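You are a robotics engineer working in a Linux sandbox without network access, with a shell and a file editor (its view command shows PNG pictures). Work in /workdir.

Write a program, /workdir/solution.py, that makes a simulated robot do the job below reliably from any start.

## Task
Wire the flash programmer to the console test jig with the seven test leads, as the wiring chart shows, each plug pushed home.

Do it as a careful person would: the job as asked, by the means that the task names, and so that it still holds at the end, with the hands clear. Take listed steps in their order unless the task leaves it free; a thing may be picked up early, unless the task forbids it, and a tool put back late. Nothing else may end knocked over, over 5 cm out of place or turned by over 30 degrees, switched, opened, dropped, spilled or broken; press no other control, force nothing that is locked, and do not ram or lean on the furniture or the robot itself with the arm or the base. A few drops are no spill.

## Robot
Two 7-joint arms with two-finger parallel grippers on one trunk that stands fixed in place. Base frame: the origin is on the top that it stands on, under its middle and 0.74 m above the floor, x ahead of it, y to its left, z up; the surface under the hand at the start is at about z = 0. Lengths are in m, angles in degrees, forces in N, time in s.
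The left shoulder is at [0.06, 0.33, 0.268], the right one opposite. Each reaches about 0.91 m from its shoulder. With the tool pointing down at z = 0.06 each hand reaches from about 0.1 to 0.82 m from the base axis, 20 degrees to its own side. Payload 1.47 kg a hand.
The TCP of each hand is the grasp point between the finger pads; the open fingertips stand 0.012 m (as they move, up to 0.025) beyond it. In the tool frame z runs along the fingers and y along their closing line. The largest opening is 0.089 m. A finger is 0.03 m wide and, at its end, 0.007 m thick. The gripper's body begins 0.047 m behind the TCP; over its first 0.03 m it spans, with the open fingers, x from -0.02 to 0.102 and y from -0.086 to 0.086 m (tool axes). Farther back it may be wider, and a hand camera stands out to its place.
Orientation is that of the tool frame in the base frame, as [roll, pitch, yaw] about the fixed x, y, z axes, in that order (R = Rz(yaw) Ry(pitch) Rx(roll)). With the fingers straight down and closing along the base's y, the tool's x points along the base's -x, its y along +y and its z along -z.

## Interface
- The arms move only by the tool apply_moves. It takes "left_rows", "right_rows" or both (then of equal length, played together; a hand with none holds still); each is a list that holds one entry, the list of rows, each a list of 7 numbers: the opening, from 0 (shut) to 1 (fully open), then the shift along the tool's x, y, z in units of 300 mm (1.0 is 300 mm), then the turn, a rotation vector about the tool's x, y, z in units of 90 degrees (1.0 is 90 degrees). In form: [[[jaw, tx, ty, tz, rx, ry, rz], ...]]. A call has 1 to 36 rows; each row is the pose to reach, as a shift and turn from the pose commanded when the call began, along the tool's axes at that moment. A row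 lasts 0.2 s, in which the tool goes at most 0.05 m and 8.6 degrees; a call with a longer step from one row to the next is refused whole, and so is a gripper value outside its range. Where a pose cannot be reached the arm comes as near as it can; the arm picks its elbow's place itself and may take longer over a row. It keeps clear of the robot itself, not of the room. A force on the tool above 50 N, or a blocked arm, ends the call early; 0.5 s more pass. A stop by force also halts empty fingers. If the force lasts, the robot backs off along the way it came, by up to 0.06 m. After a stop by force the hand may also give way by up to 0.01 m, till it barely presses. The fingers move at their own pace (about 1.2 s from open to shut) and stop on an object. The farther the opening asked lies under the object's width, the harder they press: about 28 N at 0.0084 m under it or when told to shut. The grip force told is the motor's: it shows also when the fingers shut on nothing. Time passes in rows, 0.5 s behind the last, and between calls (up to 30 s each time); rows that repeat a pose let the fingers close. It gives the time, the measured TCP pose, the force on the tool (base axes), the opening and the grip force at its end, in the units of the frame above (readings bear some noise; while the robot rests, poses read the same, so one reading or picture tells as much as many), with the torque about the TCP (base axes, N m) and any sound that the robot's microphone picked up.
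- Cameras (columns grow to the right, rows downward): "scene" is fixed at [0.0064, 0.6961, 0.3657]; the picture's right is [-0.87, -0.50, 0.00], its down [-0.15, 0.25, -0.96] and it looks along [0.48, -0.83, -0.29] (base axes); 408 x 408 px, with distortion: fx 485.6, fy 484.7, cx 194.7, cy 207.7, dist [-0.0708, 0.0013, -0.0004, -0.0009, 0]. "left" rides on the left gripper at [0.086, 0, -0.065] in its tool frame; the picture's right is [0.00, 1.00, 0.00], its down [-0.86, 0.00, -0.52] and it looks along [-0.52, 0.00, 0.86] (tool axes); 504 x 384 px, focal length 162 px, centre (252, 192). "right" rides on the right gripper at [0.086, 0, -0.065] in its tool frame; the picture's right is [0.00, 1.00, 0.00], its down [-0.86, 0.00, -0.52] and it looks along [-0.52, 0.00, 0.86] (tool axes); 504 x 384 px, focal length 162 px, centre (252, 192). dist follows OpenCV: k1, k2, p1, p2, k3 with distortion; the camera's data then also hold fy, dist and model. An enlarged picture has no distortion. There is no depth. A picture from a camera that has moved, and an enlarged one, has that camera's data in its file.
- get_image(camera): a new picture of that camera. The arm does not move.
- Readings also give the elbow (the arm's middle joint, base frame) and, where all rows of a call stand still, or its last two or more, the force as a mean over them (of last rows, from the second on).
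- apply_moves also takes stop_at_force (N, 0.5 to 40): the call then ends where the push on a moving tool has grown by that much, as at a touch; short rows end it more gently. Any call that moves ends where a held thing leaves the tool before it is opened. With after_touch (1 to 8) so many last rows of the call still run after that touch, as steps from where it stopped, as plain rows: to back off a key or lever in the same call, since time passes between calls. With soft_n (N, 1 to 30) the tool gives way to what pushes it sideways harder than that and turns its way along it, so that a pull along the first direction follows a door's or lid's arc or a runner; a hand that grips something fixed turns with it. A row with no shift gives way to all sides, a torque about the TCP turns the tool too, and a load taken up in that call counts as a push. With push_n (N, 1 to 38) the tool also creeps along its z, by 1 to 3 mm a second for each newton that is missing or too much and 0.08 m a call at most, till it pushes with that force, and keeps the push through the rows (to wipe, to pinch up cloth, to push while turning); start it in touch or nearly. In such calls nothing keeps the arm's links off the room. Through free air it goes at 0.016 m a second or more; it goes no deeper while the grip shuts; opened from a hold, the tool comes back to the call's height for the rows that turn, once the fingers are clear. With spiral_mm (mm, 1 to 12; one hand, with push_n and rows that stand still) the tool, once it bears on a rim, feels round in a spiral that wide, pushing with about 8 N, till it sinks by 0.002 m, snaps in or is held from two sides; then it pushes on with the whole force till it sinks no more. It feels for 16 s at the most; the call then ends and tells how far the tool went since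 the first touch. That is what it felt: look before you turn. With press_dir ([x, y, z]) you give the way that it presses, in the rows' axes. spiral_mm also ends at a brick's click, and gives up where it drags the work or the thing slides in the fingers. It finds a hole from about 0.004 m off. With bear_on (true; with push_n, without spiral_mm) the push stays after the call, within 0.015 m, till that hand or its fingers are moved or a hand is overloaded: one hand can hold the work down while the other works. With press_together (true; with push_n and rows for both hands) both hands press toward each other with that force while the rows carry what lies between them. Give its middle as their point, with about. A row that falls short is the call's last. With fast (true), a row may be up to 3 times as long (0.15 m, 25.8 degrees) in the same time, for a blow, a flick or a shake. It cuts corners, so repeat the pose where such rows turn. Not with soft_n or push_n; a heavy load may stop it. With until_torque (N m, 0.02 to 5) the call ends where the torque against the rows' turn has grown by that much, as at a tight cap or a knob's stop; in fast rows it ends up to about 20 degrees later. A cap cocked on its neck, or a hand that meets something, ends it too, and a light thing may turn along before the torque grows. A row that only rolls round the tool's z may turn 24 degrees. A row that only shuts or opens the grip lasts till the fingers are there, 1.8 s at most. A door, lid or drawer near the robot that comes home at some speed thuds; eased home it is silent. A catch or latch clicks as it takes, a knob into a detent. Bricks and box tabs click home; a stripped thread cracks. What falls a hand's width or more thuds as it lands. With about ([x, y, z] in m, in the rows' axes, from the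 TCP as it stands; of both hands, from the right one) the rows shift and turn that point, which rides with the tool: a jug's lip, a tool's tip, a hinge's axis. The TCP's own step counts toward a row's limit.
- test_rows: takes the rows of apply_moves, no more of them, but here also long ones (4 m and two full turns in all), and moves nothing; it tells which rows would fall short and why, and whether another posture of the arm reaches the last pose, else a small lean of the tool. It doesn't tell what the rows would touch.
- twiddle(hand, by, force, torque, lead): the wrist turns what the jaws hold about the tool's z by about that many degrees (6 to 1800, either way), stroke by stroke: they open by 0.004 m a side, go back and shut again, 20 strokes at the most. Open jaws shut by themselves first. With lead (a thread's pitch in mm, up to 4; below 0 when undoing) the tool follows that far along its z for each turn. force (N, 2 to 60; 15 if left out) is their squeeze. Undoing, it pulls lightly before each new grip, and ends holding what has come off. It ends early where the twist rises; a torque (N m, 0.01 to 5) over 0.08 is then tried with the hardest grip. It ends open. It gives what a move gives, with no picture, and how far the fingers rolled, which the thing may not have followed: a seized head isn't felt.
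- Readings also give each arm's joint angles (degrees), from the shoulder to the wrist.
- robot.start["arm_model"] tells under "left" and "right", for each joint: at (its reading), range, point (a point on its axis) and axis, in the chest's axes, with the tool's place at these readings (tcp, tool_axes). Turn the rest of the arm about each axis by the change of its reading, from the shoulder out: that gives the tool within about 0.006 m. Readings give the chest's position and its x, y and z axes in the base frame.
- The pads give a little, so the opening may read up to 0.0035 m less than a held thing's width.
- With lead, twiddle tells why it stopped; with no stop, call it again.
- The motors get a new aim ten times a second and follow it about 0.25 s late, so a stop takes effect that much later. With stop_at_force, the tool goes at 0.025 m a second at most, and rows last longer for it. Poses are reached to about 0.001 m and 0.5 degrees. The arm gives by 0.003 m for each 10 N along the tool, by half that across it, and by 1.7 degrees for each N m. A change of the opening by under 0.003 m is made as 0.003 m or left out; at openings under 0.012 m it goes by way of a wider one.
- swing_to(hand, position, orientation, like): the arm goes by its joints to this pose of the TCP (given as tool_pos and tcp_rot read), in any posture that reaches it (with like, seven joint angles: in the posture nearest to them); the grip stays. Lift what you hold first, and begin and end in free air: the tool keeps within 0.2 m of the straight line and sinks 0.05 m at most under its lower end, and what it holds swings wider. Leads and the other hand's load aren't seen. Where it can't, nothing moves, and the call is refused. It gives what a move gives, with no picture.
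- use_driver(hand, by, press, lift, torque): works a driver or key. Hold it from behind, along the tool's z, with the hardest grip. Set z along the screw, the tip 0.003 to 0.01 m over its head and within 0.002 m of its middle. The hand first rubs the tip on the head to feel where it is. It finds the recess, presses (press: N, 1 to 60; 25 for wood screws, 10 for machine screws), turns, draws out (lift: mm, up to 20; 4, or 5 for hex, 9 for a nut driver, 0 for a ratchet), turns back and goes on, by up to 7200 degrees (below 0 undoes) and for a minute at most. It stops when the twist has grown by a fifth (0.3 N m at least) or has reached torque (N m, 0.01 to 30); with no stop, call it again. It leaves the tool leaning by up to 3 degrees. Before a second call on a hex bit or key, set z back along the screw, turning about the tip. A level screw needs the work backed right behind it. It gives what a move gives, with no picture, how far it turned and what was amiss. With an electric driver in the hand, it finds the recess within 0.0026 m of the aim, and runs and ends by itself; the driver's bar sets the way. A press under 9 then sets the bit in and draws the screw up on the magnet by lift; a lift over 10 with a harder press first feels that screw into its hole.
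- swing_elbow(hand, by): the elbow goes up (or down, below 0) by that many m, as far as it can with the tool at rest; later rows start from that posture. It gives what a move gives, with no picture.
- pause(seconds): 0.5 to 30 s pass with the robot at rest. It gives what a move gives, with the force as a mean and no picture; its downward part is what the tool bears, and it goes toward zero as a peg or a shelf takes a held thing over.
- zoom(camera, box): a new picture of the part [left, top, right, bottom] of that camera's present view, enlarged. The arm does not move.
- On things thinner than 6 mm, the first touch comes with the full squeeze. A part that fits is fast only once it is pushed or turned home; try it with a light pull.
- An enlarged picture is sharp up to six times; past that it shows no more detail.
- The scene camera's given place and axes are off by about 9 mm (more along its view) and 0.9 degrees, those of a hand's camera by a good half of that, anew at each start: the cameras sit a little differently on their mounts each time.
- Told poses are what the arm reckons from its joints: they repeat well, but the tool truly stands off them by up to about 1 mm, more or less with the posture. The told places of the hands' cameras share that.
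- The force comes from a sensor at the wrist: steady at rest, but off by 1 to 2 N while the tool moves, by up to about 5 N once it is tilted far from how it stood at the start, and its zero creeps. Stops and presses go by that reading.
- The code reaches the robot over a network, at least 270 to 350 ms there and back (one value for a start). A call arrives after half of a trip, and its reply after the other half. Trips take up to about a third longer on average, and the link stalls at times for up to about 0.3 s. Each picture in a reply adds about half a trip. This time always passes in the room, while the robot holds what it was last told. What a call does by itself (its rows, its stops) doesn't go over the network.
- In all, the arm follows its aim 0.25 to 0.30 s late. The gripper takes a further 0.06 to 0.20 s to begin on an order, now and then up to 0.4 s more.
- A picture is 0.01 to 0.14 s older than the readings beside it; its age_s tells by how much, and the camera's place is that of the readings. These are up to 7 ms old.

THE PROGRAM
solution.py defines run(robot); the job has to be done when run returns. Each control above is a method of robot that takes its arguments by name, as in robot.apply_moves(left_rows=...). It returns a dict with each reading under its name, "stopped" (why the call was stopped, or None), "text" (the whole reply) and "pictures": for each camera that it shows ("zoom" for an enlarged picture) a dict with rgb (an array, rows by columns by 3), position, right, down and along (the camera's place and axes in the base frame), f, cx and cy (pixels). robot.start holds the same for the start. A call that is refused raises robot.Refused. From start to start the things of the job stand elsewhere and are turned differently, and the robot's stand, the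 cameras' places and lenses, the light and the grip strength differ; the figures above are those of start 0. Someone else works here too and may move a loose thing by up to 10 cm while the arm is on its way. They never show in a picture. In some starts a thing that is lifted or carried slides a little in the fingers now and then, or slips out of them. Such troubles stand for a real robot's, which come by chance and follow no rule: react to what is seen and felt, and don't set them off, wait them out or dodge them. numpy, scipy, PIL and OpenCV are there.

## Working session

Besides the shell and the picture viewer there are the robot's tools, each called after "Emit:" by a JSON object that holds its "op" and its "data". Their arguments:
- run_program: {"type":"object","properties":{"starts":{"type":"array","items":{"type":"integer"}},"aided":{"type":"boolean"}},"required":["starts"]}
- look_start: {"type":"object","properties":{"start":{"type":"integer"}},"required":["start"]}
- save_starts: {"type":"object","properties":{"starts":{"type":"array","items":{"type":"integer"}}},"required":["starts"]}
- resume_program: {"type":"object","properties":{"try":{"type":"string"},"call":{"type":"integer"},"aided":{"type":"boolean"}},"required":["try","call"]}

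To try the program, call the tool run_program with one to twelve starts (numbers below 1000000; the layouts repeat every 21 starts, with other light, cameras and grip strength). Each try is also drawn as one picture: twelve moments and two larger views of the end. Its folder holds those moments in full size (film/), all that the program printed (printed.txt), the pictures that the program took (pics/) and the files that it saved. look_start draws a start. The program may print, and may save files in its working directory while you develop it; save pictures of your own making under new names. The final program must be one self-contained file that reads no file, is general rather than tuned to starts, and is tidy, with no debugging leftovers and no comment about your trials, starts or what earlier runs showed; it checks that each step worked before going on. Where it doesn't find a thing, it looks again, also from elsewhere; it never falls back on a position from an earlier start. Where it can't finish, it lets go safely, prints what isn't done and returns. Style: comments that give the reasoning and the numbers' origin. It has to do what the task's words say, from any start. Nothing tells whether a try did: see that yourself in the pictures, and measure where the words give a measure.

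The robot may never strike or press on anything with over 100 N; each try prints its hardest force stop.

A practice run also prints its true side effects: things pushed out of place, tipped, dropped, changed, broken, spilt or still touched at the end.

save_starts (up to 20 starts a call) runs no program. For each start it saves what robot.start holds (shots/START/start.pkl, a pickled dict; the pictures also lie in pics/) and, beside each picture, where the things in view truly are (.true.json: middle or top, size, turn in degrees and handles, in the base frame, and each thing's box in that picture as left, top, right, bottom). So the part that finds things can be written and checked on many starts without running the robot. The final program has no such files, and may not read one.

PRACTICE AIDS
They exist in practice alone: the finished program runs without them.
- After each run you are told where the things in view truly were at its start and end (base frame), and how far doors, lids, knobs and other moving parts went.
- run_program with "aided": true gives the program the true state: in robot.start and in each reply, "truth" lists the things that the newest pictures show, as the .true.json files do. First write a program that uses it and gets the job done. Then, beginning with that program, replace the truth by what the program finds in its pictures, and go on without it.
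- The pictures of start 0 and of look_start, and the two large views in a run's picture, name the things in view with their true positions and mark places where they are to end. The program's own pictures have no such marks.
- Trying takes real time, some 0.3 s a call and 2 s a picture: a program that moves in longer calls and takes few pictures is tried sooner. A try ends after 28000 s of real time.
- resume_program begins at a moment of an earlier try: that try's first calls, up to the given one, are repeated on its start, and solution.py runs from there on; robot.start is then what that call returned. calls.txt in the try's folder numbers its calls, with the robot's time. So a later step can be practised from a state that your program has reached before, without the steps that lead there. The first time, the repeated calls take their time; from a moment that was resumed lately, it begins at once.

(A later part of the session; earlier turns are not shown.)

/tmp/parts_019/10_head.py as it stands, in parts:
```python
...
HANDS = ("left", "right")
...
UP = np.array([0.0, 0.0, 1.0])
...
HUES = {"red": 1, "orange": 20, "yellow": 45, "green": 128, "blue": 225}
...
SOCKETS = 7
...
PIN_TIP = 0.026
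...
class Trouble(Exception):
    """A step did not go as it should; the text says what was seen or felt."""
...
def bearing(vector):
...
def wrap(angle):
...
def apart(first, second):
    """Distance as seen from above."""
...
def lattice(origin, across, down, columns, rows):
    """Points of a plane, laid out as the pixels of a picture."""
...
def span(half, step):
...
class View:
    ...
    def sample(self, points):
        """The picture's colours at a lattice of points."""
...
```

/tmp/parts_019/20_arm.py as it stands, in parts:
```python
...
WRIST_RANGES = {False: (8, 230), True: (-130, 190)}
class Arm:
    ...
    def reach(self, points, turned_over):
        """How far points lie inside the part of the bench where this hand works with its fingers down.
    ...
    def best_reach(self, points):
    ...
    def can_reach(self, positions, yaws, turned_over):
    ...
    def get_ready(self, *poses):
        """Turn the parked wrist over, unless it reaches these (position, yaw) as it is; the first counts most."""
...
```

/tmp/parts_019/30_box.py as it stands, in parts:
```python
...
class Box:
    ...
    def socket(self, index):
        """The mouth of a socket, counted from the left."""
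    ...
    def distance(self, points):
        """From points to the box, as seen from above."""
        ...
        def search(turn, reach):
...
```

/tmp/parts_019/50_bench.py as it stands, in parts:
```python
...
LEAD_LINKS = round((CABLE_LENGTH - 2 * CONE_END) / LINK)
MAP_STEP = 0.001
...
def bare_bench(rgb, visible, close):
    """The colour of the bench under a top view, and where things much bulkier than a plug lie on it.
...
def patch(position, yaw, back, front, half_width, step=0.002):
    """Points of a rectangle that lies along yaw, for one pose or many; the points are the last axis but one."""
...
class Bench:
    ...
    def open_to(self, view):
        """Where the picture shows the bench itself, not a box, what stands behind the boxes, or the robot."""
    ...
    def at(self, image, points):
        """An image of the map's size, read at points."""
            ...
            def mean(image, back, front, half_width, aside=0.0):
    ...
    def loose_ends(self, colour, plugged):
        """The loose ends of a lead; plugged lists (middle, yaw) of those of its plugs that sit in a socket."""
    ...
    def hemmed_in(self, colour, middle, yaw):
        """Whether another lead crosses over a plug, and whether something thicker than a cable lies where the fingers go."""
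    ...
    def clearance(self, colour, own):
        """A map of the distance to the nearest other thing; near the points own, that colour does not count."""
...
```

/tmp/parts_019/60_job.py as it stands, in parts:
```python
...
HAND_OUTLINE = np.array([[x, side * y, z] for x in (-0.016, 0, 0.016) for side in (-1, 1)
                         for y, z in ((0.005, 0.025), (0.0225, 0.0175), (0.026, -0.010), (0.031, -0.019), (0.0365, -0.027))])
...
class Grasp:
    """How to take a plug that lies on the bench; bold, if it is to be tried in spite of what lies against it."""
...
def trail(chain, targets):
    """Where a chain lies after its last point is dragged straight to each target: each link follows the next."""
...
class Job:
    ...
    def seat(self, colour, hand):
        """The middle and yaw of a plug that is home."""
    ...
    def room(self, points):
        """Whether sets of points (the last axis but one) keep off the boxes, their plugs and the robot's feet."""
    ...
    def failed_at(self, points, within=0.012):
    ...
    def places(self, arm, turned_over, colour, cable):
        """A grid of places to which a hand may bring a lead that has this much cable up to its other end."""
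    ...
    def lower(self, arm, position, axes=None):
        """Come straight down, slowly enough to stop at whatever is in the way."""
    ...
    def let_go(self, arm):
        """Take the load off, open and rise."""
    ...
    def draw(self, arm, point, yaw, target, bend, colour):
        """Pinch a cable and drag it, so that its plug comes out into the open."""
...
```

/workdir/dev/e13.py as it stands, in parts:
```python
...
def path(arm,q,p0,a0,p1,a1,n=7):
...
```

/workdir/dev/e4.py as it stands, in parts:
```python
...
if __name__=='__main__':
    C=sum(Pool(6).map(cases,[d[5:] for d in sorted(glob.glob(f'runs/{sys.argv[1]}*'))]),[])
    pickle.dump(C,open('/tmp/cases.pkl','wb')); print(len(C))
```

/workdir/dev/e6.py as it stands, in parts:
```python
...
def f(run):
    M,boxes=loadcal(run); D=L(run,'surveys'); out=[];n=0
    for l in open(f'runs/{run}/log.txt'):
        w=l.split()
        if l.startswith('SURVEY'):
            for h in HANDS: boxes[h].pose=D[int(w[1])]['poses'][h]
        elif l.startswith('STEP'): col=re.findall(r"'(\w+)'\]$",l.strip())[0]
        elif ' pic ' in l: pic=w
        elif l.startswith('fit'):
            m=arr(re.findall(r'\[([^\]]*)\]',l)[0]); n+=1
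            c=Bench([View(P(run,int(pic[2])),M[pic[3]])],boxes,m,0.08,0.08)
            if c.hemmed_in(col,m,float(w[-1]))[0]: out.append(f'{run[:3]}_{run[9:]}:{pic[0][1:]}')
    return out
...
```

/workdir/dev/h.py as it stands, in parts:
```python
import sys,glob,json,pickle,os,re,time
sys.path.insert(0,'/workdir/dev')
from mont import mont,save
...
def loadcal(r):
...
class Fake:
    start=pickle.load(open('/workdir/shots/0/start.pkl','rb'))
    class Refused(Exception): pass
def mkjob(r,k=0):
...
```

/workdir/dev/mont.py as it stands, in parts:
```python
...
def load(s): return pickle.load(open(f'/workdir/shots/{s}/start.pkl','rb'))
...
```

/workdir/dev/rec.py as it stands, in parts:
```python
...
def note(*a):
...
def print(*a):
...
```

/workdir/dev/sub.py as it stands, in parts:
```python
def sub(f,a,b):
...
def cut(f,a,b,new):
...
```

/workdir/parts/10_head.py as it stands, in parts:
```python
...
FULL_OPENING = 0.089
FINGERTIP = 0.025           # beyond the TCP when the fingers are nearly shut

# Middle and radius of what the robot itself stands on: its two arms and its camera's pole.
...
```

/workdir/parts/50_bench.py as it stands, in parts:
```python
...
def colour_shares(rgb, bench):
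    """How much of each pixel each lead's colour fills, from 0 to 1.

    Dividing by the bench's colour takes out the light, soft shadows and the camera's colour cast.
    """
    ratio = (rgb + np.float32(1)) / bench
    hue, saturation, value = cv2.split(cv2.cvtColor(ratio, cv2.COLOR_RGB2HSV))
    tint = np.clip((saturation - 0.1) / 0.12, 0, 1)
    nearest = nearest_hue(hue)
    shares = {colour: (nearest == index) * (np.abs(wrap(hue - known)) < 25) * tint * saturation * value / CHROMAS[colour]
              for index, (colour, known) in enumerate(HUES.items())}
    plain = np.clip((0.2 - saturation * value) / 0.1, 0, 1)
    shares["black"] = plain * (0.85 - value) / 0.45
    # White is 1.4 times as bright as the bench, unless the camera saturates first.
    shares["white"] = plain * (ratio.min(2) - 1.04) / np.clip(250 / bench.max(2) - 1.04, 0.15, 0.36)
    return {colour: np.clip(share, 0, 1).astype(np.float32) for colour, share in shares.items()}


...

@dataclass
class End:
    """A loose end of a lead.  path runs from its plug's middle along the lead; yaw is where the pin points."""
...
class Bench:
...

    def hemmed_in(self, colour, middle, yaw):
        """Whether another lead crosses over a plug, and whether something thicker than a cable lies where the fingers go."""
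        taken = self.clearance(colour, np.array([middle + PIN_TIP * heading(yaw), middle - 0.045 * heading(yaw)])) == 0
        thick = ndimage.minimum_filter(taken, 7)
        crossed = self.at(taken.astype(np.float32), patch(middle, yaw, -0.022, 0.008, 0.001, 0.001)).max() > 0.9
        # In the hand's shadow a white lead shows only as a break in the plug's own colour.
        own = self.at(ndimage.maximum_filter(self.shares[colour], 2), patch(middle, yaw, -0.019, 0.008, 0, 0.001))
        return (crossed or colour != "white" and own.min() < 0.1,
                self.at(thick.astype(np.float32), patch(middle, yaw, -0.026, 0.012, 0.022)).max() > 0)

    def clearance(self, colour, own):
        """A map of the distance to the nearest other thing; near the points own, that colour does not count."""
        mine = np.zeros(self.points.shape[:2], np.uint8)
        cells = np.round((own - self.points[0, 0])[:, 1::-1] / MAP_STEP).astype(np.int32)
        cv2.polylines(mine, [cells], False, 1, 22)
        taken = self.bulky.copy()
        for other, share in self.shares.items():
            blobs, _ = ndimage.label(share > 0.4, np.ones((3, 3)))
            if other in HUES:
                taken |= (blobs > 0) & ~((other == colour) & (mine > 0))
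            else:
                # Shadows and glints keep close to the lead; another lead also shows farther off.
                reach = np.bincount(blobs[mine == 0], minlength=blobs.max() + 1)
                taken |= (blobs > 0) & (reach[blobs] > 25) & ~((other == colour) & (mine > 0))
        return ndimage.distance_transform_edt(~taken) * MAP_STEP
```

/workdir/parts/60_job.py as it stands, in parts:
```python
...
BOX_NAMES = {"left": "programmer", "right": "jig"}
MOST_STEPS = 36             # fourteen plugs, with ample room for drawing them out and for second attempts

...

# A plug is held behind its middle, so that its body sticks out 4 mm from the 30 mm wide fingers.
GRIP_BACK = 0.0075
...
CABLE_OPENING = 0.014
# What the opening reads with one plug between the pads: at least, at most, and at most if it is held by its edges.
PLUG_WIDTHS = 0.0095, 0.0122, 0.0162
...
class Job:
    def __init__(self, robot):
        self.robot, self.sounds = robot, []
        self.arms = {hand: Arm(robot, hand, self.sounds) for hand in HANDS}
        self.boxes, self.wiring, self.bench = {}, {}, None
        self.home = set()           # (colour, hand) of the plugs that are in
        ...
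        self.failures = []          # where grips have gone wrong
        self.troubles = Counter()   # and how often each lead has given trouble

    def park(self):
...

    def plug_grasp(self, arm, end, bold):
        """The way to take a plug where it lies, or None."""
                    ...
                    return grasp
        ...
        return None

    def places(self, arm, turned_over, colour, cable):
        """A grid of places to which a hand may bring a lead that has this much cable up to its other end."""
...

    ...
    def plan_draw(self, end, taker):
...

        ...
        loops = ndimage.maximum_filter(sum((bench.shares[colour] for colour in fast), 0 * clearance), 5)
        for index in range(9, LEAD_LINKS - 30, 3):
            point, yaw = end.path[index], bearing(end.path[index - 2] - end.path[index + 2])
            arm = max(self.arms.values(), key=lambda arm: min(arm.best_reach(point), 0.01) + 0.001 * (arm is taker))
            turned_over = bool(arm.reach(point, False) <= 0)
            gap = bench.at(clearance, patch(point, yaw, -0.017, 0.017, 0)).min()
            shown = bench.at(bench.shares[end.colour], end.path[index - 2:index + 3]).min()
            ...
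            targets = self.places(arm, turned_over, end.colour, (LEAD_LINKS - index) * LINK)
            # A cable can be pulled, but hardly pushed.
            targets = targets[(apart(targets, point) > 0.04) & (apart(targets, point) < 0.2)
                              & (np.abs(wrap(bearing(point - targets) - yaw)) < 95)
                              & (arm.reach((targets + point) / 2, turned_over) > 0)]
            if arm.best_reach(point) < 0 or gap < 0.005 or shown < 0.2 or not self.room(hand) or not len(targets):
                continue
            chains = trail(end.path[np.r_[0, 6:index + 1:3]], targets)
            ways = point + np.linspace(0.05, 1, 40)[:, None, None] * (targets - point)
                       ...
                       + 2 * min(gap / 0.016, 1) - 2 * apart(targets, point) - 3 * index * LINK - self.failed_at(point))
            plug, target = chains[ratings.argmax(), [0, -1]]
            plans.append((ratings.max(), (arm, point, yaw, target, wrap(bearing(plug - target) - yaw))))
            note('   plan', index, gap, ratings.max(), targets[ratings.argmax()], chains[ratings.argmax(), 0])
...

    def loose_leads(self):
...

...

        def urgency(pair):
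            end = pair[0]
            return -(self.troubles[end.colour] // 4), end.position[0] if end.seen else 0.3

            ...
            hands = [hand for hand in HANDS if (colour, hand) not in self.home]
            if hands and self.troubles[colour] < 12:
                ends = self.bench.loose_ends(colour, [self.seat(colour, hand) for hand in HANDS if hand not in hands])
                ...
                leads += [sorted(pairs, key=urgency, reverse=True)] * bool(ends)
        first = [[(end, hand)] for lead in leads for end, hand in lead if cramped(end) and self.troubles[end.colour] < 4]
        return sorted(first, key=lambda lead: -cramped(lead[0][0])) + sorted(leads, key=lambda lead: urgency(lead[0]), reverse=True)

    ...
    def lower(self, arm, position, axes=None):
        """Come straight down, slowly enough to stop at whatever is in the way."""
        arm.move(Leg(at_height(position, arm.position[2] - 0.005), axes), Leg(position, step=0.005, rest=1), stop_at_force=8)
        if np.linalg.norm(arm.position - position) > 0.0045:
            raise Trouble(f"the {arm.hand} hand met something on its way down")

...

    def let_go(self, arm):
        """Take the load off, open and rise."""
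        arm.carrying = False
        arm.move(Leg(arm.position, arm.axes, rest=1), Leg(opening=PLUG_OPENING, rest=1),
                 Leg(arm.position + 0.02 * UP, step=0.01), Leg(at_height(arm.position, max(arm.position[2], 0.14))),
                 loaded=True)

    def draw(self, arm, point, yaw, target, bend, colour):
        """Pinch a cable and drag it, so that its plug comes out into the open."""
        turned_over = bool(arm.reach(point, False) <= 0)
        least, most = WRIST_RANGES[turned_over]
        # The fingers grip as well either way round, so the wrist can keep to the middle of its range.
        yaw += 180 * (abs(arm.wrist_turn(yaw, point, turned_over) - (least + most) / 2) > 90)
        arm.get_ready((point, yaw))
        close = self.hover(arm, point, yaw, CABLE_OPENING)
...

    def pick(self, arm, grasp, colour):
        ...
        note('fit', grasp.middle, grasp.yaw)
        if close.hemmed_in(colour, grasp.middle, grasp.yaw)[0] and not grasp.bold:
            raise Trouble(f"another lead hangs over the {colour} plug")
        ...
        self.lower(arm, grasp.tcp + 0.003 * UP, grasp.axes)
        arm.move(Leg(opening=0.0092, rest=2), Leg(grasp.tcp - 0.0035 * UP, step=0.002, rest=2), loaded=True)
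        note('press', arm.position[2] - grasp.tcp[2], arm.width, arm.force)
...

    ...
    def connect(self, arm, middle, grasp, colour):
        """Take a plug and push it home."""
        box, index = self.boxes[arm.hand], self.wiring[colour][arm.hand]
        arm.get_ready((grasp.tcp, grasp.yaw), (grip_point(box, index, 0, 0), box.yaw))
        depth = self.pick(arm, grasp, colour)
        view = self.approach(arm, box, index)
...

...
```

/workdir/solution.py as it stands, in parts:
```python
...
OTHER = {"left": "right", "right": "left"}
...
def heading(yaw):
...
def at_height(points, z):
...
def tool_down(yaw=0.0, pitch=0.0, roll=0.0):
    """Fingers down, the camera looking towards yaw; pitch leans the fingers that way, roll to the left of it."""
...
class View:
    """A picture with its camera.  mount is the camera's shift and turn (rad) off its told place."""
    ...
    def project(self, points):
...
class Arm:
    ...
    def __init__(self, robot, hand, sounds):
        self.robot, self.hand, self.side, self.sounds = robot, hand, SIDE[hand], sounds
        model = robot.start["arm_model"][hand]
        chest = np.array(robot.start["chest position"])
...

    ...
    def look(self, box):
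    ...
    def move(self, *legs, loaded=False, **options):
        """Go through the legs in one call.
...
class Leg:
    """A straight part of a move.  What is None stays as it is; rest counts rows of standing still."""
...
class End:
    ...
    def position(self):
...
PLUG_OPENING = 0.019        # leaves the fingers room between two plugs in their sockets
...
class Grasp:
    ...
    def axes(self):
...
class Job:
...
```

```bash
cd /workdir && cat > dev/x2.py <<'E'

def run(robot):
    import pickle
    st = robot.start
    note([k for k in st])
    if 'arm_model' not in st: st['arm_model'] = MODEL
    job = Job(robot)
    arm = min(job.arms.values(), key=lambda a: a.position[2]); eye = job.arms[OTHER[arm.hand]]
    arm.opening = 0.0
    def shot(n):
        tip = arm.position + 0.02 * arm.axes[:, 2]
        v = View(robot.get_image(camera=eye.hand)['pictures'][eye.hand], np.zeros(6)); c = v.project(tip)
        p = robot.zoom(camera=eye.hand, box=[int(c[0] - 56), int(c[1] - 42), int(c[0] + 56), int(c[1] + 42)])['pictures']['zoom']
        cv2.imwrite(f'z{n}a.png', p['rgb'][..., ::-1])
        cv2.imwrite(f'z{n}b.png', arm.look((168, 150, 336, 278)).rgb[..., ::-1])
    eye.move(Leg(at_height(arm.position, 0.10) + 0.17 * heading(eye.side * 90), tool_down(-eye.side * 20, 0), 0.08, rest=1))
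    eye.move(Leg(at_height(arm.position, 0.06) + 0.14 * heading(eye.side * 120), tool_down(-eye.side * 60, 55), 0.08, rest=1))
    shot(0)
    arm.move(Leg(arm.position, arm.axes, rest=1), Leg(opening=PLUG_OPENING, rest=1), loaded=True)
    shot(1)
    arm.move(Leg(at_height(arm.position, 0.14), step=0.005), stop_at_force=3)
    shot(2)
    arm.move(Leg(at_height(arm.position, 0.14), step=0.005), stop_at_force=3)
    shot(3)
E
cat > dev/mk.sh <<'E'
#!/bin/sh
cd /workdir && (cat parts/*.py; python -c "
import pickle;print('MODEL=',repr(pickle.load(open('shots/0/start.pkl','rb'))['arm_model']))"; cat dev/$1.py dev/rec.py) > solution.py && python -m py_compile solution.py && echo built $1
E
chmod +x dev/mk.sh; dev/mk.sh x2
```

```text
built x2
```

Emit:
{"op": "resume_program", "data": {"try": "018_start112", "call": 91}}

```text
start 112: the program ran to its end; ended at 220 s after 17 calls; force stops 0; side effects: blue lead is still touched; picture: runs/020_start112/film.png
truly, at the start (base frame, m): black test lead middle [0.336, 0.061, 0.002]; black test plug middle [0.333, 0.29, 0.006], turned 92.0 degrees; black test plug middle [0.336, -0.167, 0.006], turned 88.0 degrees; red test lead middle [0.244, 0.008, 0.002]; red test plug middle [0.245, 0.238, 0.006], turned 86.0 degrees; red test plug middle [0.245, -0.222, 0.006], turned 96.0 degrees; orange test lead middle [0.387, 0.107, 0.002]; orange test plug middle [0.388, 0.337, 0.006], turned 86.0 degrees; orange test plug middle [0.385, -0.123, 0.006], turned 100.0 degrees; yellow test lead middle [0.192, 0.107, 0.002]; yellow test plug middle [0.199, 0.337, 0.006], turned 69.0 degrees; yellow test plug middle [0.185, -0.122, 0.006], turned 96.0 degrees; green test lead middle [0.174, 0.026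, 0.003]; green test plug middle [0.174, 0.247, 0.006], turned 135.0 degrees; green test plug middle [0.216, -0.197, 0.006], turned -10.0 degrees; blue test lead middle [0.412, -0.044, 0.002]
truly, at the end (base frame, m): black test lead middle [0.315, 0.063, 0.002]; black test plug middle [0.333, 0.29, 0.006], turned 88.0 degrees; black test plug middle [0.332, -0.162, 0.006], turned 100.0 degrees; red test lead middle [0.241, 0.008, 0.002]; red test plug middle [0.245, 0.238, 0.006], turned 177.0 degrees; red test plug middle [0.245, -0.222, 0.006], turned -97.0 degrees; orange test lead middle [0.301, 0.118, 0.011]; orange test plug middle [0.445, 0.185, 0.03], turned -142.0 degrees; orange test plug middle [0.365, -0.037, 0.006], turned 150.0 degrees; yellow test lead middle [0.192, 0.107, 0.002]; yellow test plug middle [0.199, 0.337, 0.006], turned 69.0 degrees; yellow test plug middle [0.185, -0.122, 0.006], turned 96.0 degrees; green test lead middle [0.174, 0.026, 0.003]; green test plug middle [0.174, 0.247, 0.006], turned 135.0 degrees; green test plug middle [0.216, -0.197, 0.006], turned -10.0 degrees; blue test lead middle [0.325, 0.013, 0.051]
```

```bash
cd /workdir && cut -c1-200 runs/020_start112/log.txt | grep -v " pic "; python -c "
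import cv2,numpy as np
ims=[[cv2.resize(cv2.imread(f'runs/020_start112/z{n}{s}.png'),(440,330)) for n in range(4)] for s in 'ab']
cv2.imwrite('view/a.png',np.vstack([np.hstack(r) for r in ims]))"
```

```text
['stopped', 'text', 'time', 'left_tool_pos', 'left_tcp_rot', 'left_wrist_force', 'left_ft_torque', 'left_grip_width', 'left_gripper_force', 'left_joint angles', 'left_elbow', 'right_tool_pos', 'right_
  #1 apply l t=204.7 real=10 cpu 0.0 [0.2707, 0.2184, 0.1] [-179.9, -0.2, 160.0] F [0.3, 0.2, -0.1] w 0.0802 el 0.4179 j [-8, 46, -166] 
  #2 apply l t=207.4 real=23 cpu 0.0 [0.2525, 0.2033, 0.0896] [-175.8, 15.4, 150.0] F [0.0, 0.3, 0.0] w 0.0802 el 0.6031 j [-88, 102, -136] ['left hand out of reach, approached as far as the arm can: 
  #6 apply r t=210.8 real=42 cpu 0.0 [0.2709, 0.0479, 0.0407] [179.8, 0.3, 145.8] F [0.43, -0.2, 0.21] w 0.0184 el -0.2489 j [-15, 32, -74] 
  #10 apply r t=214.8 real=59 cpu 0.0 [0.2717, 0.0476, 0.0788] [179.7, 0.3, 145.6] F [2.0, 0.3, -0.4] w 0.0184 el -0.2649 j [-9, 37, -78] ['stopped in row 9 (right hand): the force on the tool changed
  #14 apply r t=218.1 real=75 cpu 0.0 [0.274, 0.0481, 0.096] [179.6, 0.5, 145.5] F [4.1, 0.3, -1.4] w 0.0187 el -0.2709 j [-6, 40, -80] ['stopped in row 5 (right hand): the force on the tool changed b
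```

View /workdir/view/a.png

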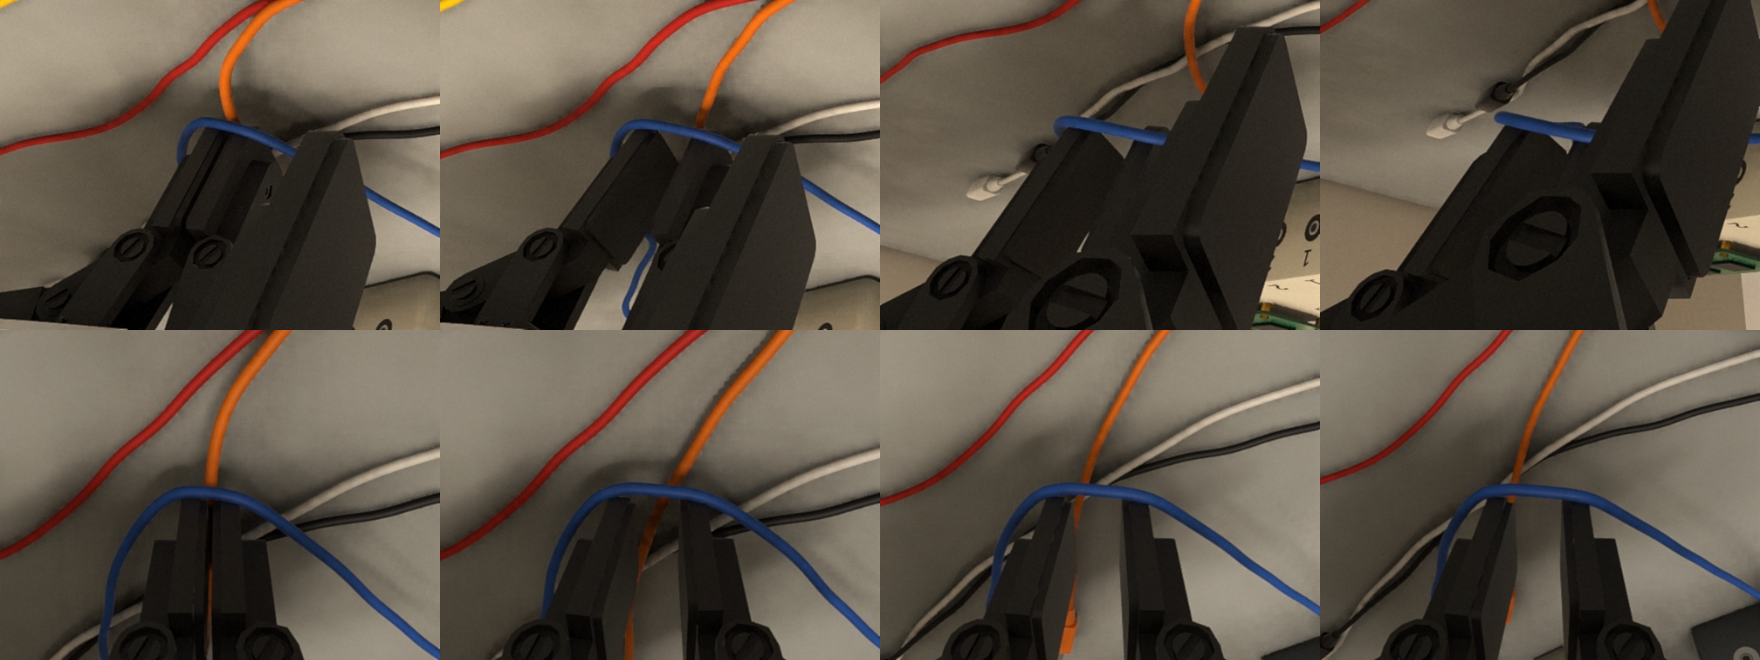

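```bash
cd /workdir && cat > dev/cv.py <<'E'
from dev.h import *
# crops of all covered / crowded plugs in the surveys
from multiprocessing import Pool
def one(d):
    r=d[5:]; k=-1; out=[]; last={}
    items=[]
    for l in open(d+'/log.txt'):
        if l.startswith('SURVEY'): k=int(l.split()[1])
        if l.startswith('NOGRASP') and re.search('covered|crowded|failed',l):
            c=l.split()[1]; p=arr(re.findall(r'\[([^\]]*)\]',l)[0])
            if not any(c==c2 and apart(p,p2)<0.015 for _,c2,p2,_ in items): items.append((k,c,p,''.join(w[:3] for w in l.split(']')[1].split())))
    M,_=loadcal(r); D=L(r,'surveys')
    for k,c,p,w in items:
        if D[k].get('n',2)==3 or (r.endswith('132') and k>29): continue
        h=0 if p[1]>0 else 1
        v=View(P(r,D[k]['pic']+h),M[HANDS[h]])
        im=np.ascontiguousarray(v.sample(lattice(p,heading(-90),heading(180),span(0.07,0.0008),span(0.05,0.0008))))
        cv2.putText(im,f'{r[9:]}.{k} {c[:3]} {w}',(2,11),0,0.4,(255,0,255),1); out.append(im)
    return out
ims=sum(Pool(8).map(one,sorted(glob.glob(f'runs/{sys.argv[1]}*'))),[])
while len(ims)%9: ims.append(ims[0]*0)
cv2.imwrite('view/a.png',np.vstack([np.hstack(ims[i:i+9]) for i in range(0,len(ims),9)])[...,::-1])
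E
python -m dev.cv 019; nproc
```

```text
2
```

View /workdir/view/a.png

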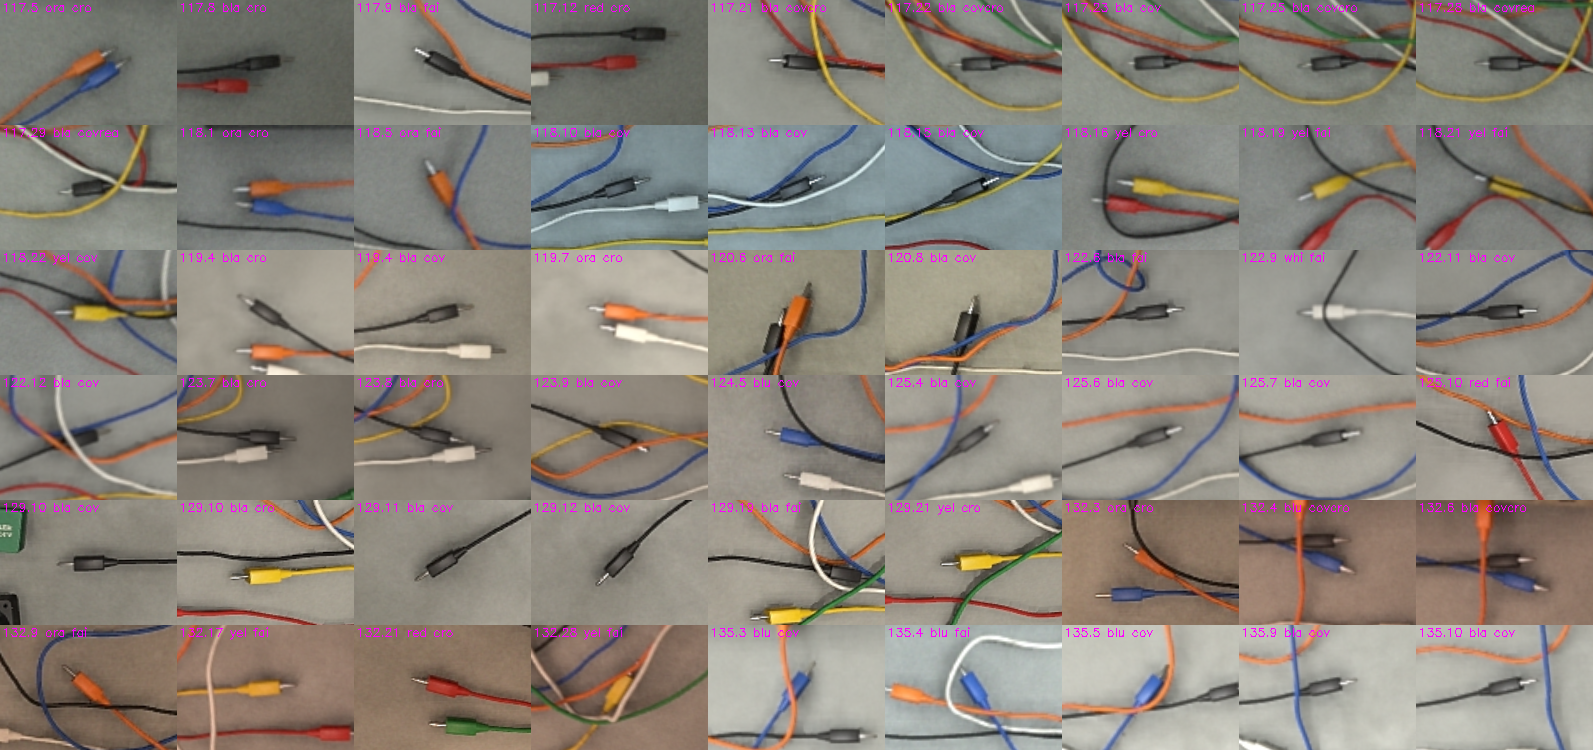

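```bash
cd /workdir && cat > dev/e22.py <<'E'
from dev.h import *
ims=[]
for r,k in (('119',4),('125',6),('129',11),('135',10),('117',25),('122',11)):
    j=mkjob('019_start'+r,k); b=j.bench
    for e in b.loose_ends('black',[j.seat('black',h) for h in HANDS if ('black',h) in j.home]):
        m,yaw=e.position,e.yaw; h=b.hemmed_in('black',m,yaw)
        if not any(h): continue
        taken = b.clearance('black', np.array([m + PIN_TIP * heading(yaw), m - 0.045 * heading(yaw)])) == 0
        own = b.at(ndimage.maximum_filter(b.shares['black'], 2), patch(m, yaw, -0.019, 0.008, 0, 0.001))
        print(r,k,m,yaw,h,np.round(own*9).astype(int))
        W=lattice(m,heading(-90),heading(180),span(0.05,0.0005),span(0.04,0.0005))
        g=lambda im:np.dstack([b.at(im.astype(np.float32),W)*255]*3).astype(np.uint8)
        ims.append(np.vstack([b.views[int(m[1]<0)].sample(W),g(b.shares['black']),g(taken)]))
cv2.imwrite('view/a.png',np.hstack(ims)[...,::-1])
E
python -m dev.e22
```

```text
119 4 [0.302  0.1597 0.0055] 60.0 (np.False_, np.True_) [9 9 9 9 9 9 9 9 8 8 7 6 6 5 5 4 4 4 4 4 3 4 4 5 5 6 6 7]
119 4 [ 0.2858 -0.2801  0.0055] 282.0 (np.True_, np.False_) [9 9 9 9 8 9 8 6 4 2 1 1 1 1 1 2 2 3 3 4 5 7 7 7 8 9 9 9]
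125 6 [ 0.2701 -0.0975  0.0055] 288.0 (np.True_, np.False_) [9 9 9 9 9 9 9 8 8 7 7 6 6 5 4 4 3 3 2 1 1 0 0 0 0 0 0 1]
129 11 [0.226  0.2571 0.0055] 120.0 (np.True_, np.False_) [9 9 9 9 9 7 8 8 9 8 6 4 3 2 2 1 1 0 0 0 1 2 3 4 5 6 6 7]
129 11 [ 0.2666 -0.1653  0.0055] -55.50000000000008 (np.True_, np.False_) [0 1 2 3 6 5 6 6 6 6 6 6 6 6 7 8 8 8 8 7 8 8 8 8 8 7 5 1]
135 10 [ 0.3231 -0.0878  0.0055] 282.0 (np.True_, np.False_) [9 9 9 9 9 9 9 9 8 7 6 6 5 4 4 4 3 3 2 1 1 1 1 1 1 1 2 2]
117 25 [ 0.2888 -0.053   0.0055] 96.0 (np.True_, np.True_) [6 6 6 6 5 5 4 4 4 4 4 0 0 0 0 0 0 0 1 2 2 3 3 3 3 4 5 6]
122 11 [ 0.33   -0.042   0.0055] 270.0 (np.True_, np.False_) [9 9 9 9 9 9 9 9 8 8 8 7 7 6 6 5 5 4 3 2 2 1 0 0 0 0 0 0]
```

View /workdir/view/a.png

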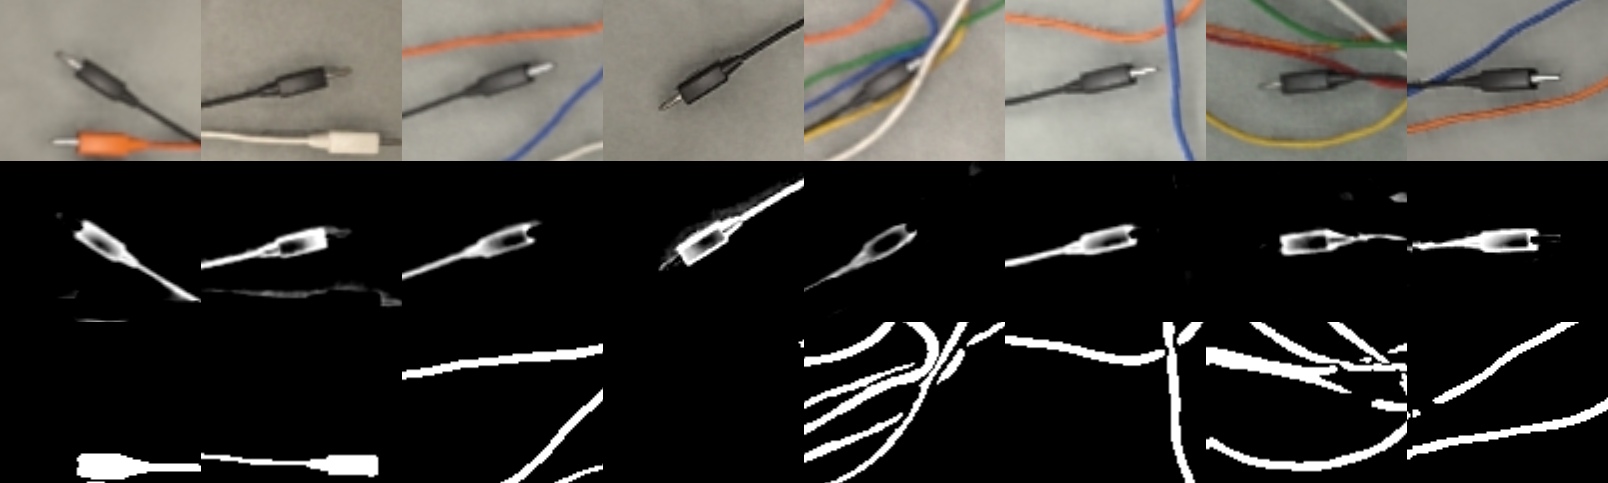

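```bash
cd /workdir && cat > dev/e23.py <<'E'
from dev.h import *
j=mkjob('019_start125',6); b=j.bench; m=np.array([0.2701,-0.0975,0.0055]); v=b.views[1]
rgb=v.sample(b.points); bench,bulky=bare_bench(rgb,b.open_to(v),False)
pts=patch(m,288.0,-0.02,0.02,0,0.002)
print(b.at(rgb[...,1],pts)); print(b.at(bench[...,1],pts)); print(b.at(b.shares['black'],pts))
pts=patch(m,288.0+90,-0.02,0.02,0,0.002); print(b.at(rgb[...,1],pts))
W=lattice(m,heading(-90),heading(180),span(0.03,0.0001),span(0.02,0.0001))
cv2.imwrite('view/a.png',v.sample(W)[...,::-1])
E
python -m dev.e23
```

```text
[ 67  60  58  59  60  66  75  84  88  93 101 107 109 108 104  97  79 146 199 190 190]
[152.0803 150.7485 148.6885 146.4106 144.1291 141.9902 140.4125 138.7541 137.1775 136.2299 134.9    134.282  133.6639 133.0459 133.     132.8098 132.1918 132.5738 132.9875 133.209  134.    ]
[0.8928 0.9567 0.983  0.9783 0.9365 0.8204 0.6779 0.4704 0.3786 0.2916 0.1583 0.0337 0.0186 0.0234 0.0765 0.1829 0.512  0.0105 0.     0.     0.    ]
[162 163 157 155 150 140 137 115  84 103 101  83  60  99 115 121 129 132 133 132 119]
```

View /workdir/view/a.png

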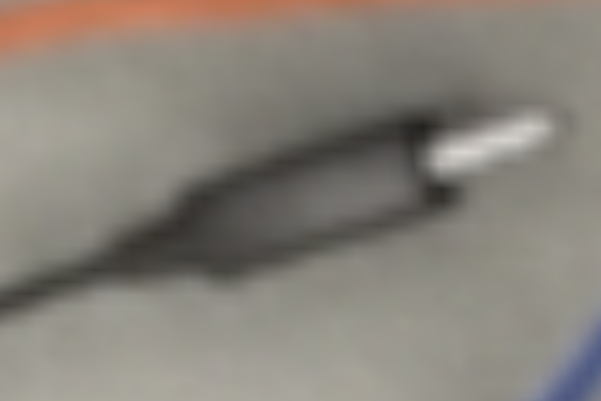

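```bash
cd /workdir && f(){ grep -B$3 -A2 "^  #$2 " runs/$1/log.txt | grep -v "cand\|plan\| pic " | sed 's/real=[0-9]* cpu [0-9.]* //' | cut -c1-300; echo; }; f 019_start118 415 6; f 019_start125 191 6; grep -h "leant\|above 50\|50 N\|blocked" runs/01[89]*/log.txt | sed 's/real=[0-9]* cpu [0-9.]* //' | cut -c1-300; grep -h "stopped in row" runs/01[89]*/log.txt | sed 's/.*hand): //' | cut -c1-50 | sort | uniq -c
```

```text
seen
STEP draw right [ 0.2252 -0.0374  0.0055] [np.float64(-112.50102878878354), array([0.3   , 0.07  , 0.0055]), np.float64(-7.494925302159714), 'red']
  #413 apply r t=1085.3 [0.2213, -0.0448, 0.0942] [-180.0, 0.1, 67.5] F [0.2, 0.5, 0.2] w 0.0141 el -0.2960 j [30, 43, -29] 
cable 0.8302 [ 0.2242 -0.037   0.0055] -112.5010
  #415 apply r t=1089.8 [0.2239, -0.0388, 0.0254] [-180.0, 0.0, 67.6] F [0.4, 0.8, 0.7] w 0.0141 el -0.2900 j [-9, 22, 0] ['stopped in row 15 (right hand): the force on the tool passed its limit at 50 N (the readings are from after th']
  #416 apply r t=1091.9 [0.2239, -0.0389, 0.0253] [179.9, 0.0, 67.5] F [0.67, 0.55, 0.1] w 0.0030 el -0.2900 j [-9, 22, 0] 
  #417 apply r t=1099.2 [0.2993, 0.0703, 0.0346] [-180.0, 0.3, 60.1] F [0.5, 0.3, 0.0] w 0.0022 el -0.2599 j [-34, 38, 23] 

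  #187 swing r t=466.5 [0.2917, -0.24, 0.1294] [178.4, 0.9, 140.5] F [0.6, -0.3, -0.6] w 0.0192 el -0.2669 j [-162, -45, 39] 
  #188 apply r t=469.0 [0.2182, -0.3555, 0.0957] [179.9, 0.3, 90.0] F [0.6, 0.0, -0.6] w 0.0192 el -0.2411 j [-158, -41, 49] 
hover [(np.float32(0.9968723), array([ 0.2182, -0.35  ,  0.0055]), np.float64(276.0))]
fit [ 0.2178 -0.347   0.0055] 274.0205
  #190 apply r t=473.9 [0.2171, -0.3396, 0.0308] [-180.0, 0.0, 93.8] F [0.7, -0.1, -0.4] w 0.0192 el -0.2979 j [-161, -24, 57] 
  #191 apply r t=476.3 [0.2176, -0.3399, 0.0277] [-180.0, 0.1, 93.9] F [0.4, 0.1, -0.5] w 0.0109 el -0.3030 j [-163, -23, 59] ["stopped in row 8 (right hand): the arm was blocked (arm near the robot's body); the commanded pose is now the "]
press 0.0002 0.0109 [ 0.4  0.1 -0.5]
  #192 apply r t=478.2 [0.2176, -0.3398, 0.0277] [-180.0, 0.0, 93.8] F [0.41, -0.03, -0.5] w 0.0109 el -0.3030 j [-163, -23, 59] 

  #439 apply r t=1051.3 [0.4187, -0.2071, 0.054] [-179.3, 3.0, 178.6] F [0.1, 0.2, -1.0] w 0.0113 el -0.3110 j [-4, 26, -156] ['head pan, tilt: [-3.9, 65.4]', 'stopped in row 4 (left hand): the force on the tool passed its limit at 50 N (the readings are from after the ']
  #415 apply r t=1089.8 [0.2239, -0.0388, 0.0254] [-180.0, 0.0, 67.6] F [0.4, 0.8, 0.7] w 0.0141 el -0.2900 j [-9, 22, 0] ['stopped in row 15 (right hand): the force on the tool passed its limit at 50 N (the readings are from after th']
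  #191 apply r t=476.3 [0.2176, -0.3399, 0.0277] [-180.0, 0.1, 93.9] F [0.4, 0.1, -0.5] w 0.0109 el -0.3030 j [-163, -23, 59] ["stopped in row 8 (right hand): the arm was blocked (arm near the robot's body); the commanded pose is now the "]
      1 the arm was blocked (arm near the robot's body); t
    161 the force on the tool changed by as much as was as
      2 the force on the tool passed its limit at 50 N (th
      2 the held thing left the tool; the commanded pose i
```

```bash
cd /workdir && cat dev/sub.py && cat > /tmp/ed1.py <<'E'
import sys; sys.path.insert(0,'/workdir/dev')
from sub import *
# black sheen
sub(N,'''    shares["black"] = plain * (0.85 - value) / 0.45
''','''    # The top of a black plug may shine as brightly as the bench, but its rim stays dark.
    shares["black"] = cv2.morphologyEx(plain * (0.85 - value) / 0.45, cv2.MORPH_CLOSE,
                                       cv2.getStructuringElement(cv2.MORPH_ELLIPSE, (9, 9))) * plain * (value < 1)
''')
cut(N,'    def hemmed_in(','    def clearance(','''    def way_in(self, colour, middle, yaw):
        """How far ahead of their place on a plug the fingers best come down, and whether that way is clear.

        Sliding into place from there, they push off a lead that lies across the plug.  They cannot pass another plug.
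        """
        clearance = self.clearance(colour, np.array([middle + PIN_TIP * heading(yaw), middle - 0.045 * heading(yaw)]))
        along, across = np.arange(-0.04, 0.05, 0.001), span(0.023, 0.001)
        points = lattice(middle, heading(yaw + 90), heading(yaw), across, along)
        taken = self.at(clearance, points) < MAP_STEP / 2
        crossed = taken[:, np.abs(across) < 0.0015].any(1)
        if colour in HUES:      # in the hand's shadow a white lead shows only as a break in the plug's own colour
            own = self.at(self.shares[colour], points[:, np.abs(across) < 0.0015]).max(1)
            crossed |= (own < 0.1) & (-0.019 < along) & (along < 0.008)
        between = crossed | taken[:, np.abs(across) < PLUG_OPENING / 2].any(1)
        shifts = np.arange(-7, 18)[:, None] * 0.002
        landing = np.abs(along + GRIP_BACK - shifts) < FINGER_HALF_WIDTH + 0.002
        swept = np.abs(along + GRIP_BACK - shifts / 2) < FINGER_HALF_WIDTH + 0.003 + np.abs(shifts) / 2
        barred = (landing & crossed).any(1) | (swept & (self.at(cores(clearance), points) > 0.5).any(1)).any(1)
        best = np.argmin(barred + 0.002 * (landing & between).sum(1) + np.abs(shifts[:, 0]))
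        return shifts[best, 0], not barred[best]

''')
sub(N,'''@dataclass
class End:''','''def cores(clearance):
    """A map of the middles of what is thicker than two cables side by side."""
    return (ndimage.distance_transform_edt(clearance == 0) * MAP_STEP > 0.0042).astype(np.float32)


@dataclass
class End:''')
sub(H,'''FINGERTIP = 0.025           # beyond the TCP when the fingers are nearly shut
''','''FINGER_HALF_WIDTH = 0.015
FINGERTIP = 0.025           # beyond the TCP when the fingers are nearly shut

# A plug is held behind its middle, so that its body sticks out 4 mm from the fingers.
GRIP_BACK = 0.0075
GRIP_DEPTH = 0.022          # from the TCP to the plug's axis, which leaves the fingertips 2.5 mm over the bench
PLUG_OPENING = 0.019        # leaves the fingers room between two plugs in their sockets
CABLE_OPENING = 0.014
''')
cut(J,'# A plug is held behind its middle','# What the opening reads','')
sub(J,'MOST_STEPS = 36 ','MOST_STEPS = 60 ')
cut(J,'    def plug_grasp(','    def places(','''    def has_room(self, grasp, ahead):
        """Whether the hand can come down this far ahead of a grasp and slide into it."""
        outline = grasp.tcp + 0.0015 * UP + HAND_OUTLINE @ grasp.axes.T
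        return self.room(np.r_[outline, outline + ahead * heading(grasp.yaw)])

    def plug_grasp(self, arm, end, bold):
        """The way to take a plug where it lies, or None.  A plug that drawing has not freed is tried as it is."""
        ahead, clear = self.bench.way_in(end.colour, end.position, end.yaw)
        failures = self.failed_at(end.position)
        bold |= self.draws[end.colour] >= 3 and failures < 2
        if bold or clear and not failures:
            for roll in (0, 10, -10):       # leaning the hand away gets it nearer to a box
                grasp = Grasp(end.position, end.yaw, roll, bold)
                if any(arm.can_reach(grasp.tcp, end.yaw, turned_over) for turned_over in WRIST_RANGES) and self.has_room(grasp, ahead):
                    return grasp
        note('NOGRASP', end.colour, end.position, *[w for w, f in zip(('covered', 'reach', 'failed'), (not clear, arm.best_reach(end.position) < 0, failures)) if f])
        return None

''')
sub(J,'''        self.troubles = Counter()   # and how often each lead has given trouble
''','''        self.troubles = Counter()   # how often each lead has given trouble
        self.draws = Counter()      # and how often it has been drawn since its plug was last tried
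''')
sub(J,'''        for index in range(9, LEAD_LINKS - 30, 3):''','''        thick = cores(clearance)
        for index in range(9, LEAD_LINKS - 30, 3):''')
cut(J,'            # A cable can be pulled, but hardly pushed.','            chains = trail(','''            targets = targets[(apart(targets, point) > 0.04) & (apart(targets, point) < 0.2)
                              & (arm.reach((targets + point) / 2, turned_over) > 0)]
            if (arm.best_reach(point) < 0 or gap < 0.005 or shown < 0.2 or not self.room(hand) or not len(targets)
                    or bench.at(thick, patch(point, yaw, -0.02, 0.02, 0.022)).any()):
                continue
''')
sub(J,'''            plug, target = chains[ratings.argmax(), [0, -1]]
''','''            ratings -= np.abs(wrap(bearing(point - targets) - yaw)) > 95       # a pushed cable buckles as it likes
            plug, target = chains[ratings.argmax(), [0, -1]]
''')
sub(J,'self.troubles[end.colour] // 4','self.troubles[end.colour] // 6')
sub(J,'self.troubles[colour] < 12','self.troubles[colour] < 18')
sub(J,'self.troubles[end.colour] < 4','self.troubles[end.colour] < 6')
sub(J,'''        arm.move(Leg(at_height(position, arm.position[2] - 0.005), axes), Leg(position, step=0.005, rest=1), stop_at_force=8)
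''','''        arm.move(Leg(at_height(position, arm.position[2] - 0.005), axes), Leg(position + 0.004 * UP, step=0.005),
                 Leg(position, step=0.0015, rest=1), stop_at_force=8)
''')
cut(J,'    def let_go(','    def draw(','''    def let_go(self, arm):
        """Take the load off, open and rise.

        A loop that lies round the fingers would cling to them and drag the boxes; rising towards these gives it slack.
        """
        arm.carrying = False
        middle = np.mean([box.socket(SOCKETS // 2) for box in self.boxes.values()], axis=0)
        slack = np.clip(min(box.distance(arm.position) for box in self.boxes.values()) - 0.04, 0, 0.06)
        above = arm.position + 0.02 * UP
        nearer = above + slack * (heading(bearing(middle - above)) + UP / 2)
        arm.move(Leg(arm.position, arm.axes, rest=1), Leg(opening=PLUG_OPENING, rest=1), Leg(above, step=0.01),
                 Leg(nearer, step=0.02), Leg(at_height(nearer, max(nearer[2], 0.14))), loaded=True)

''')
sub(J,'''        turned_over = bool(arm.reach(point, False) <= 0)
        least, most''','''        self.draws[colour] += 1
        turned_over = bool(arm.reach(point, False) <= 0)
        least, most''')
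cut(J,'        if close.hemmed_in(','        arm.move(Leg(opening=0.0092','''        ahead, clear = close.way_in(colour, grasp.middle, grasp.yaw)
        note('way', ahead, clear)
        if not (clear or grasp.bold) or ahead and not self.has_room(grasp, ahead):
            raise Trouble(f"another lead is in the way at the {colour} plug")
        self.lower(arm, grasp.tcp + ahead * heading(grasp.yaw) + 0.003 * UP, grasp.axes)
        if ahead:
            arm.move(Leg(grasp.tcp + ahead * heading(grasp.yaw) + 0.001 * UP), Leg(grasp.tcp + 0.001 * UP, step=0.004, rest=1))
        # A bent cable tips its plug.  Held loosely and pressed onto the bench, the plug comes level.
''')
sub(J,'''        box, index = self.boxes[arm.hand], self.wiring[colour][arm.hand]
        arm.get_ready((grasp.tcp''','''        box, index = self.boxes[arm.hand], self.wiring[colour][arm.hand]
        self.draws[colour] = 0
        arm.get_ready((grasp.tcp''')
E
python /tmp/ed1.py && grep -n "hemmed\|cores" parts/*.py
```

```text
def sub(f,a,b):
    s=open(f).read(); assert s.count(a)==1,(f,s.count(a),a); open(f,'w').write(s.replace(a,b))
def cut(f,a,b,new):
    s=open(f).read(); i=s.index(a); k=s.index(b,i) if b else len(s); open(f,'w').write(s[:i]+new+s[k:])
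H,A,B,C,N,J=['/workdir/parts/'+n+'.py' for n in ('10_head','20_arm','30_box','40_chart','50_bench','60_job')]
parts/10_head.py:146:    scores = cv2.matchTemplate(image, template, cv2.TM_CCOEFF_NORMED)
parts/10_head.py:147:    _, score, _, (column, row) = cv2.minMaxLoc(scores[1:-1, 1:-1])
parts/10_head.py:149:    for index, size, (before, peak, after) in ((column, scores.shape[1], scores[row + 1, column:column + 3]),
parts/10_head.py:150:                                               (row, scores.shape[0], scores[row:row + 3, column + 1])):
parts/30_box.py:111:        if score < 0.58:        # in its place the lettering scores 0.65 and more
parts/30_box.py:166:        scores = cv2.matchTemplate(view.grey(plane), template, cv2.TM_CCOEFF_NORMED)
parts/30_box.py:167:        for row, column in np.argwhere((scores > 0.55) & (scores == ndimage.maximum_filter(scores, 15))):
parts/30_box.py:169:            rings.append((scores[row, column], view.on_level(view.project(point), SOCKET_Z)))
parts/30_box.py:174:    scores, points = np.array([score for score, _ in kept]), np.array([point for _, point in kept])
parts/30_box.py:182:                row = (near * scores).max(1)
parts/30_box.py:184:                    best_score, best = row.mean(), points[(near * scores).argmax(1)]
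parts/50_bench.py:28:    cores, _ = ndimage.label(ndimage.uniform_filter(unlike.astype(np.float32), 35) > 0.8)
parts/50_bench.py:29:    bulky = (cores > 0) & (np.bincount(cores.ravel())[cores] > 100)
parts/50_bench.py:72:def cores(clearance):
parts/50_bench.py:146:            scores = (mean(share, -0.011, 0.011, 0.004) - mean(share, 0.015, 0.021, 0.006) / 2
parts/50_bench.py:149:            best = np.unravel_index(scores.argmax(), scores.shape)
parts/50_bench.py:150:            found.append((scores[best], middles[best], yaws[best[0], 0]))
parts/50_bench.py:230:        scores = self.at(ndimage.gaussian_filter(self.shares[colour], 1), patch(middles, yaws, -0.015, 0.015, 0)).mean(-1)
parts/50_bench.py:231:        turn, shift = np.unravel_index(scores.argmax(), scores.shape)
parts/50_bench.py:232:        return scores.max(), middles[shift], yaws[turn, 0]
parts/50_bench.py:251:        barred = (landing & crossed).any(1) | (swept & (self.at(cores(clearance), points) > 0.5).any(1)).any(1)
parts/60_job.py:225:        thick = cores(clearance)
parts/60_job.py:549:            shown = fit > 0.22      # a plug scores 0.3 and more, an empty place 0.1
```

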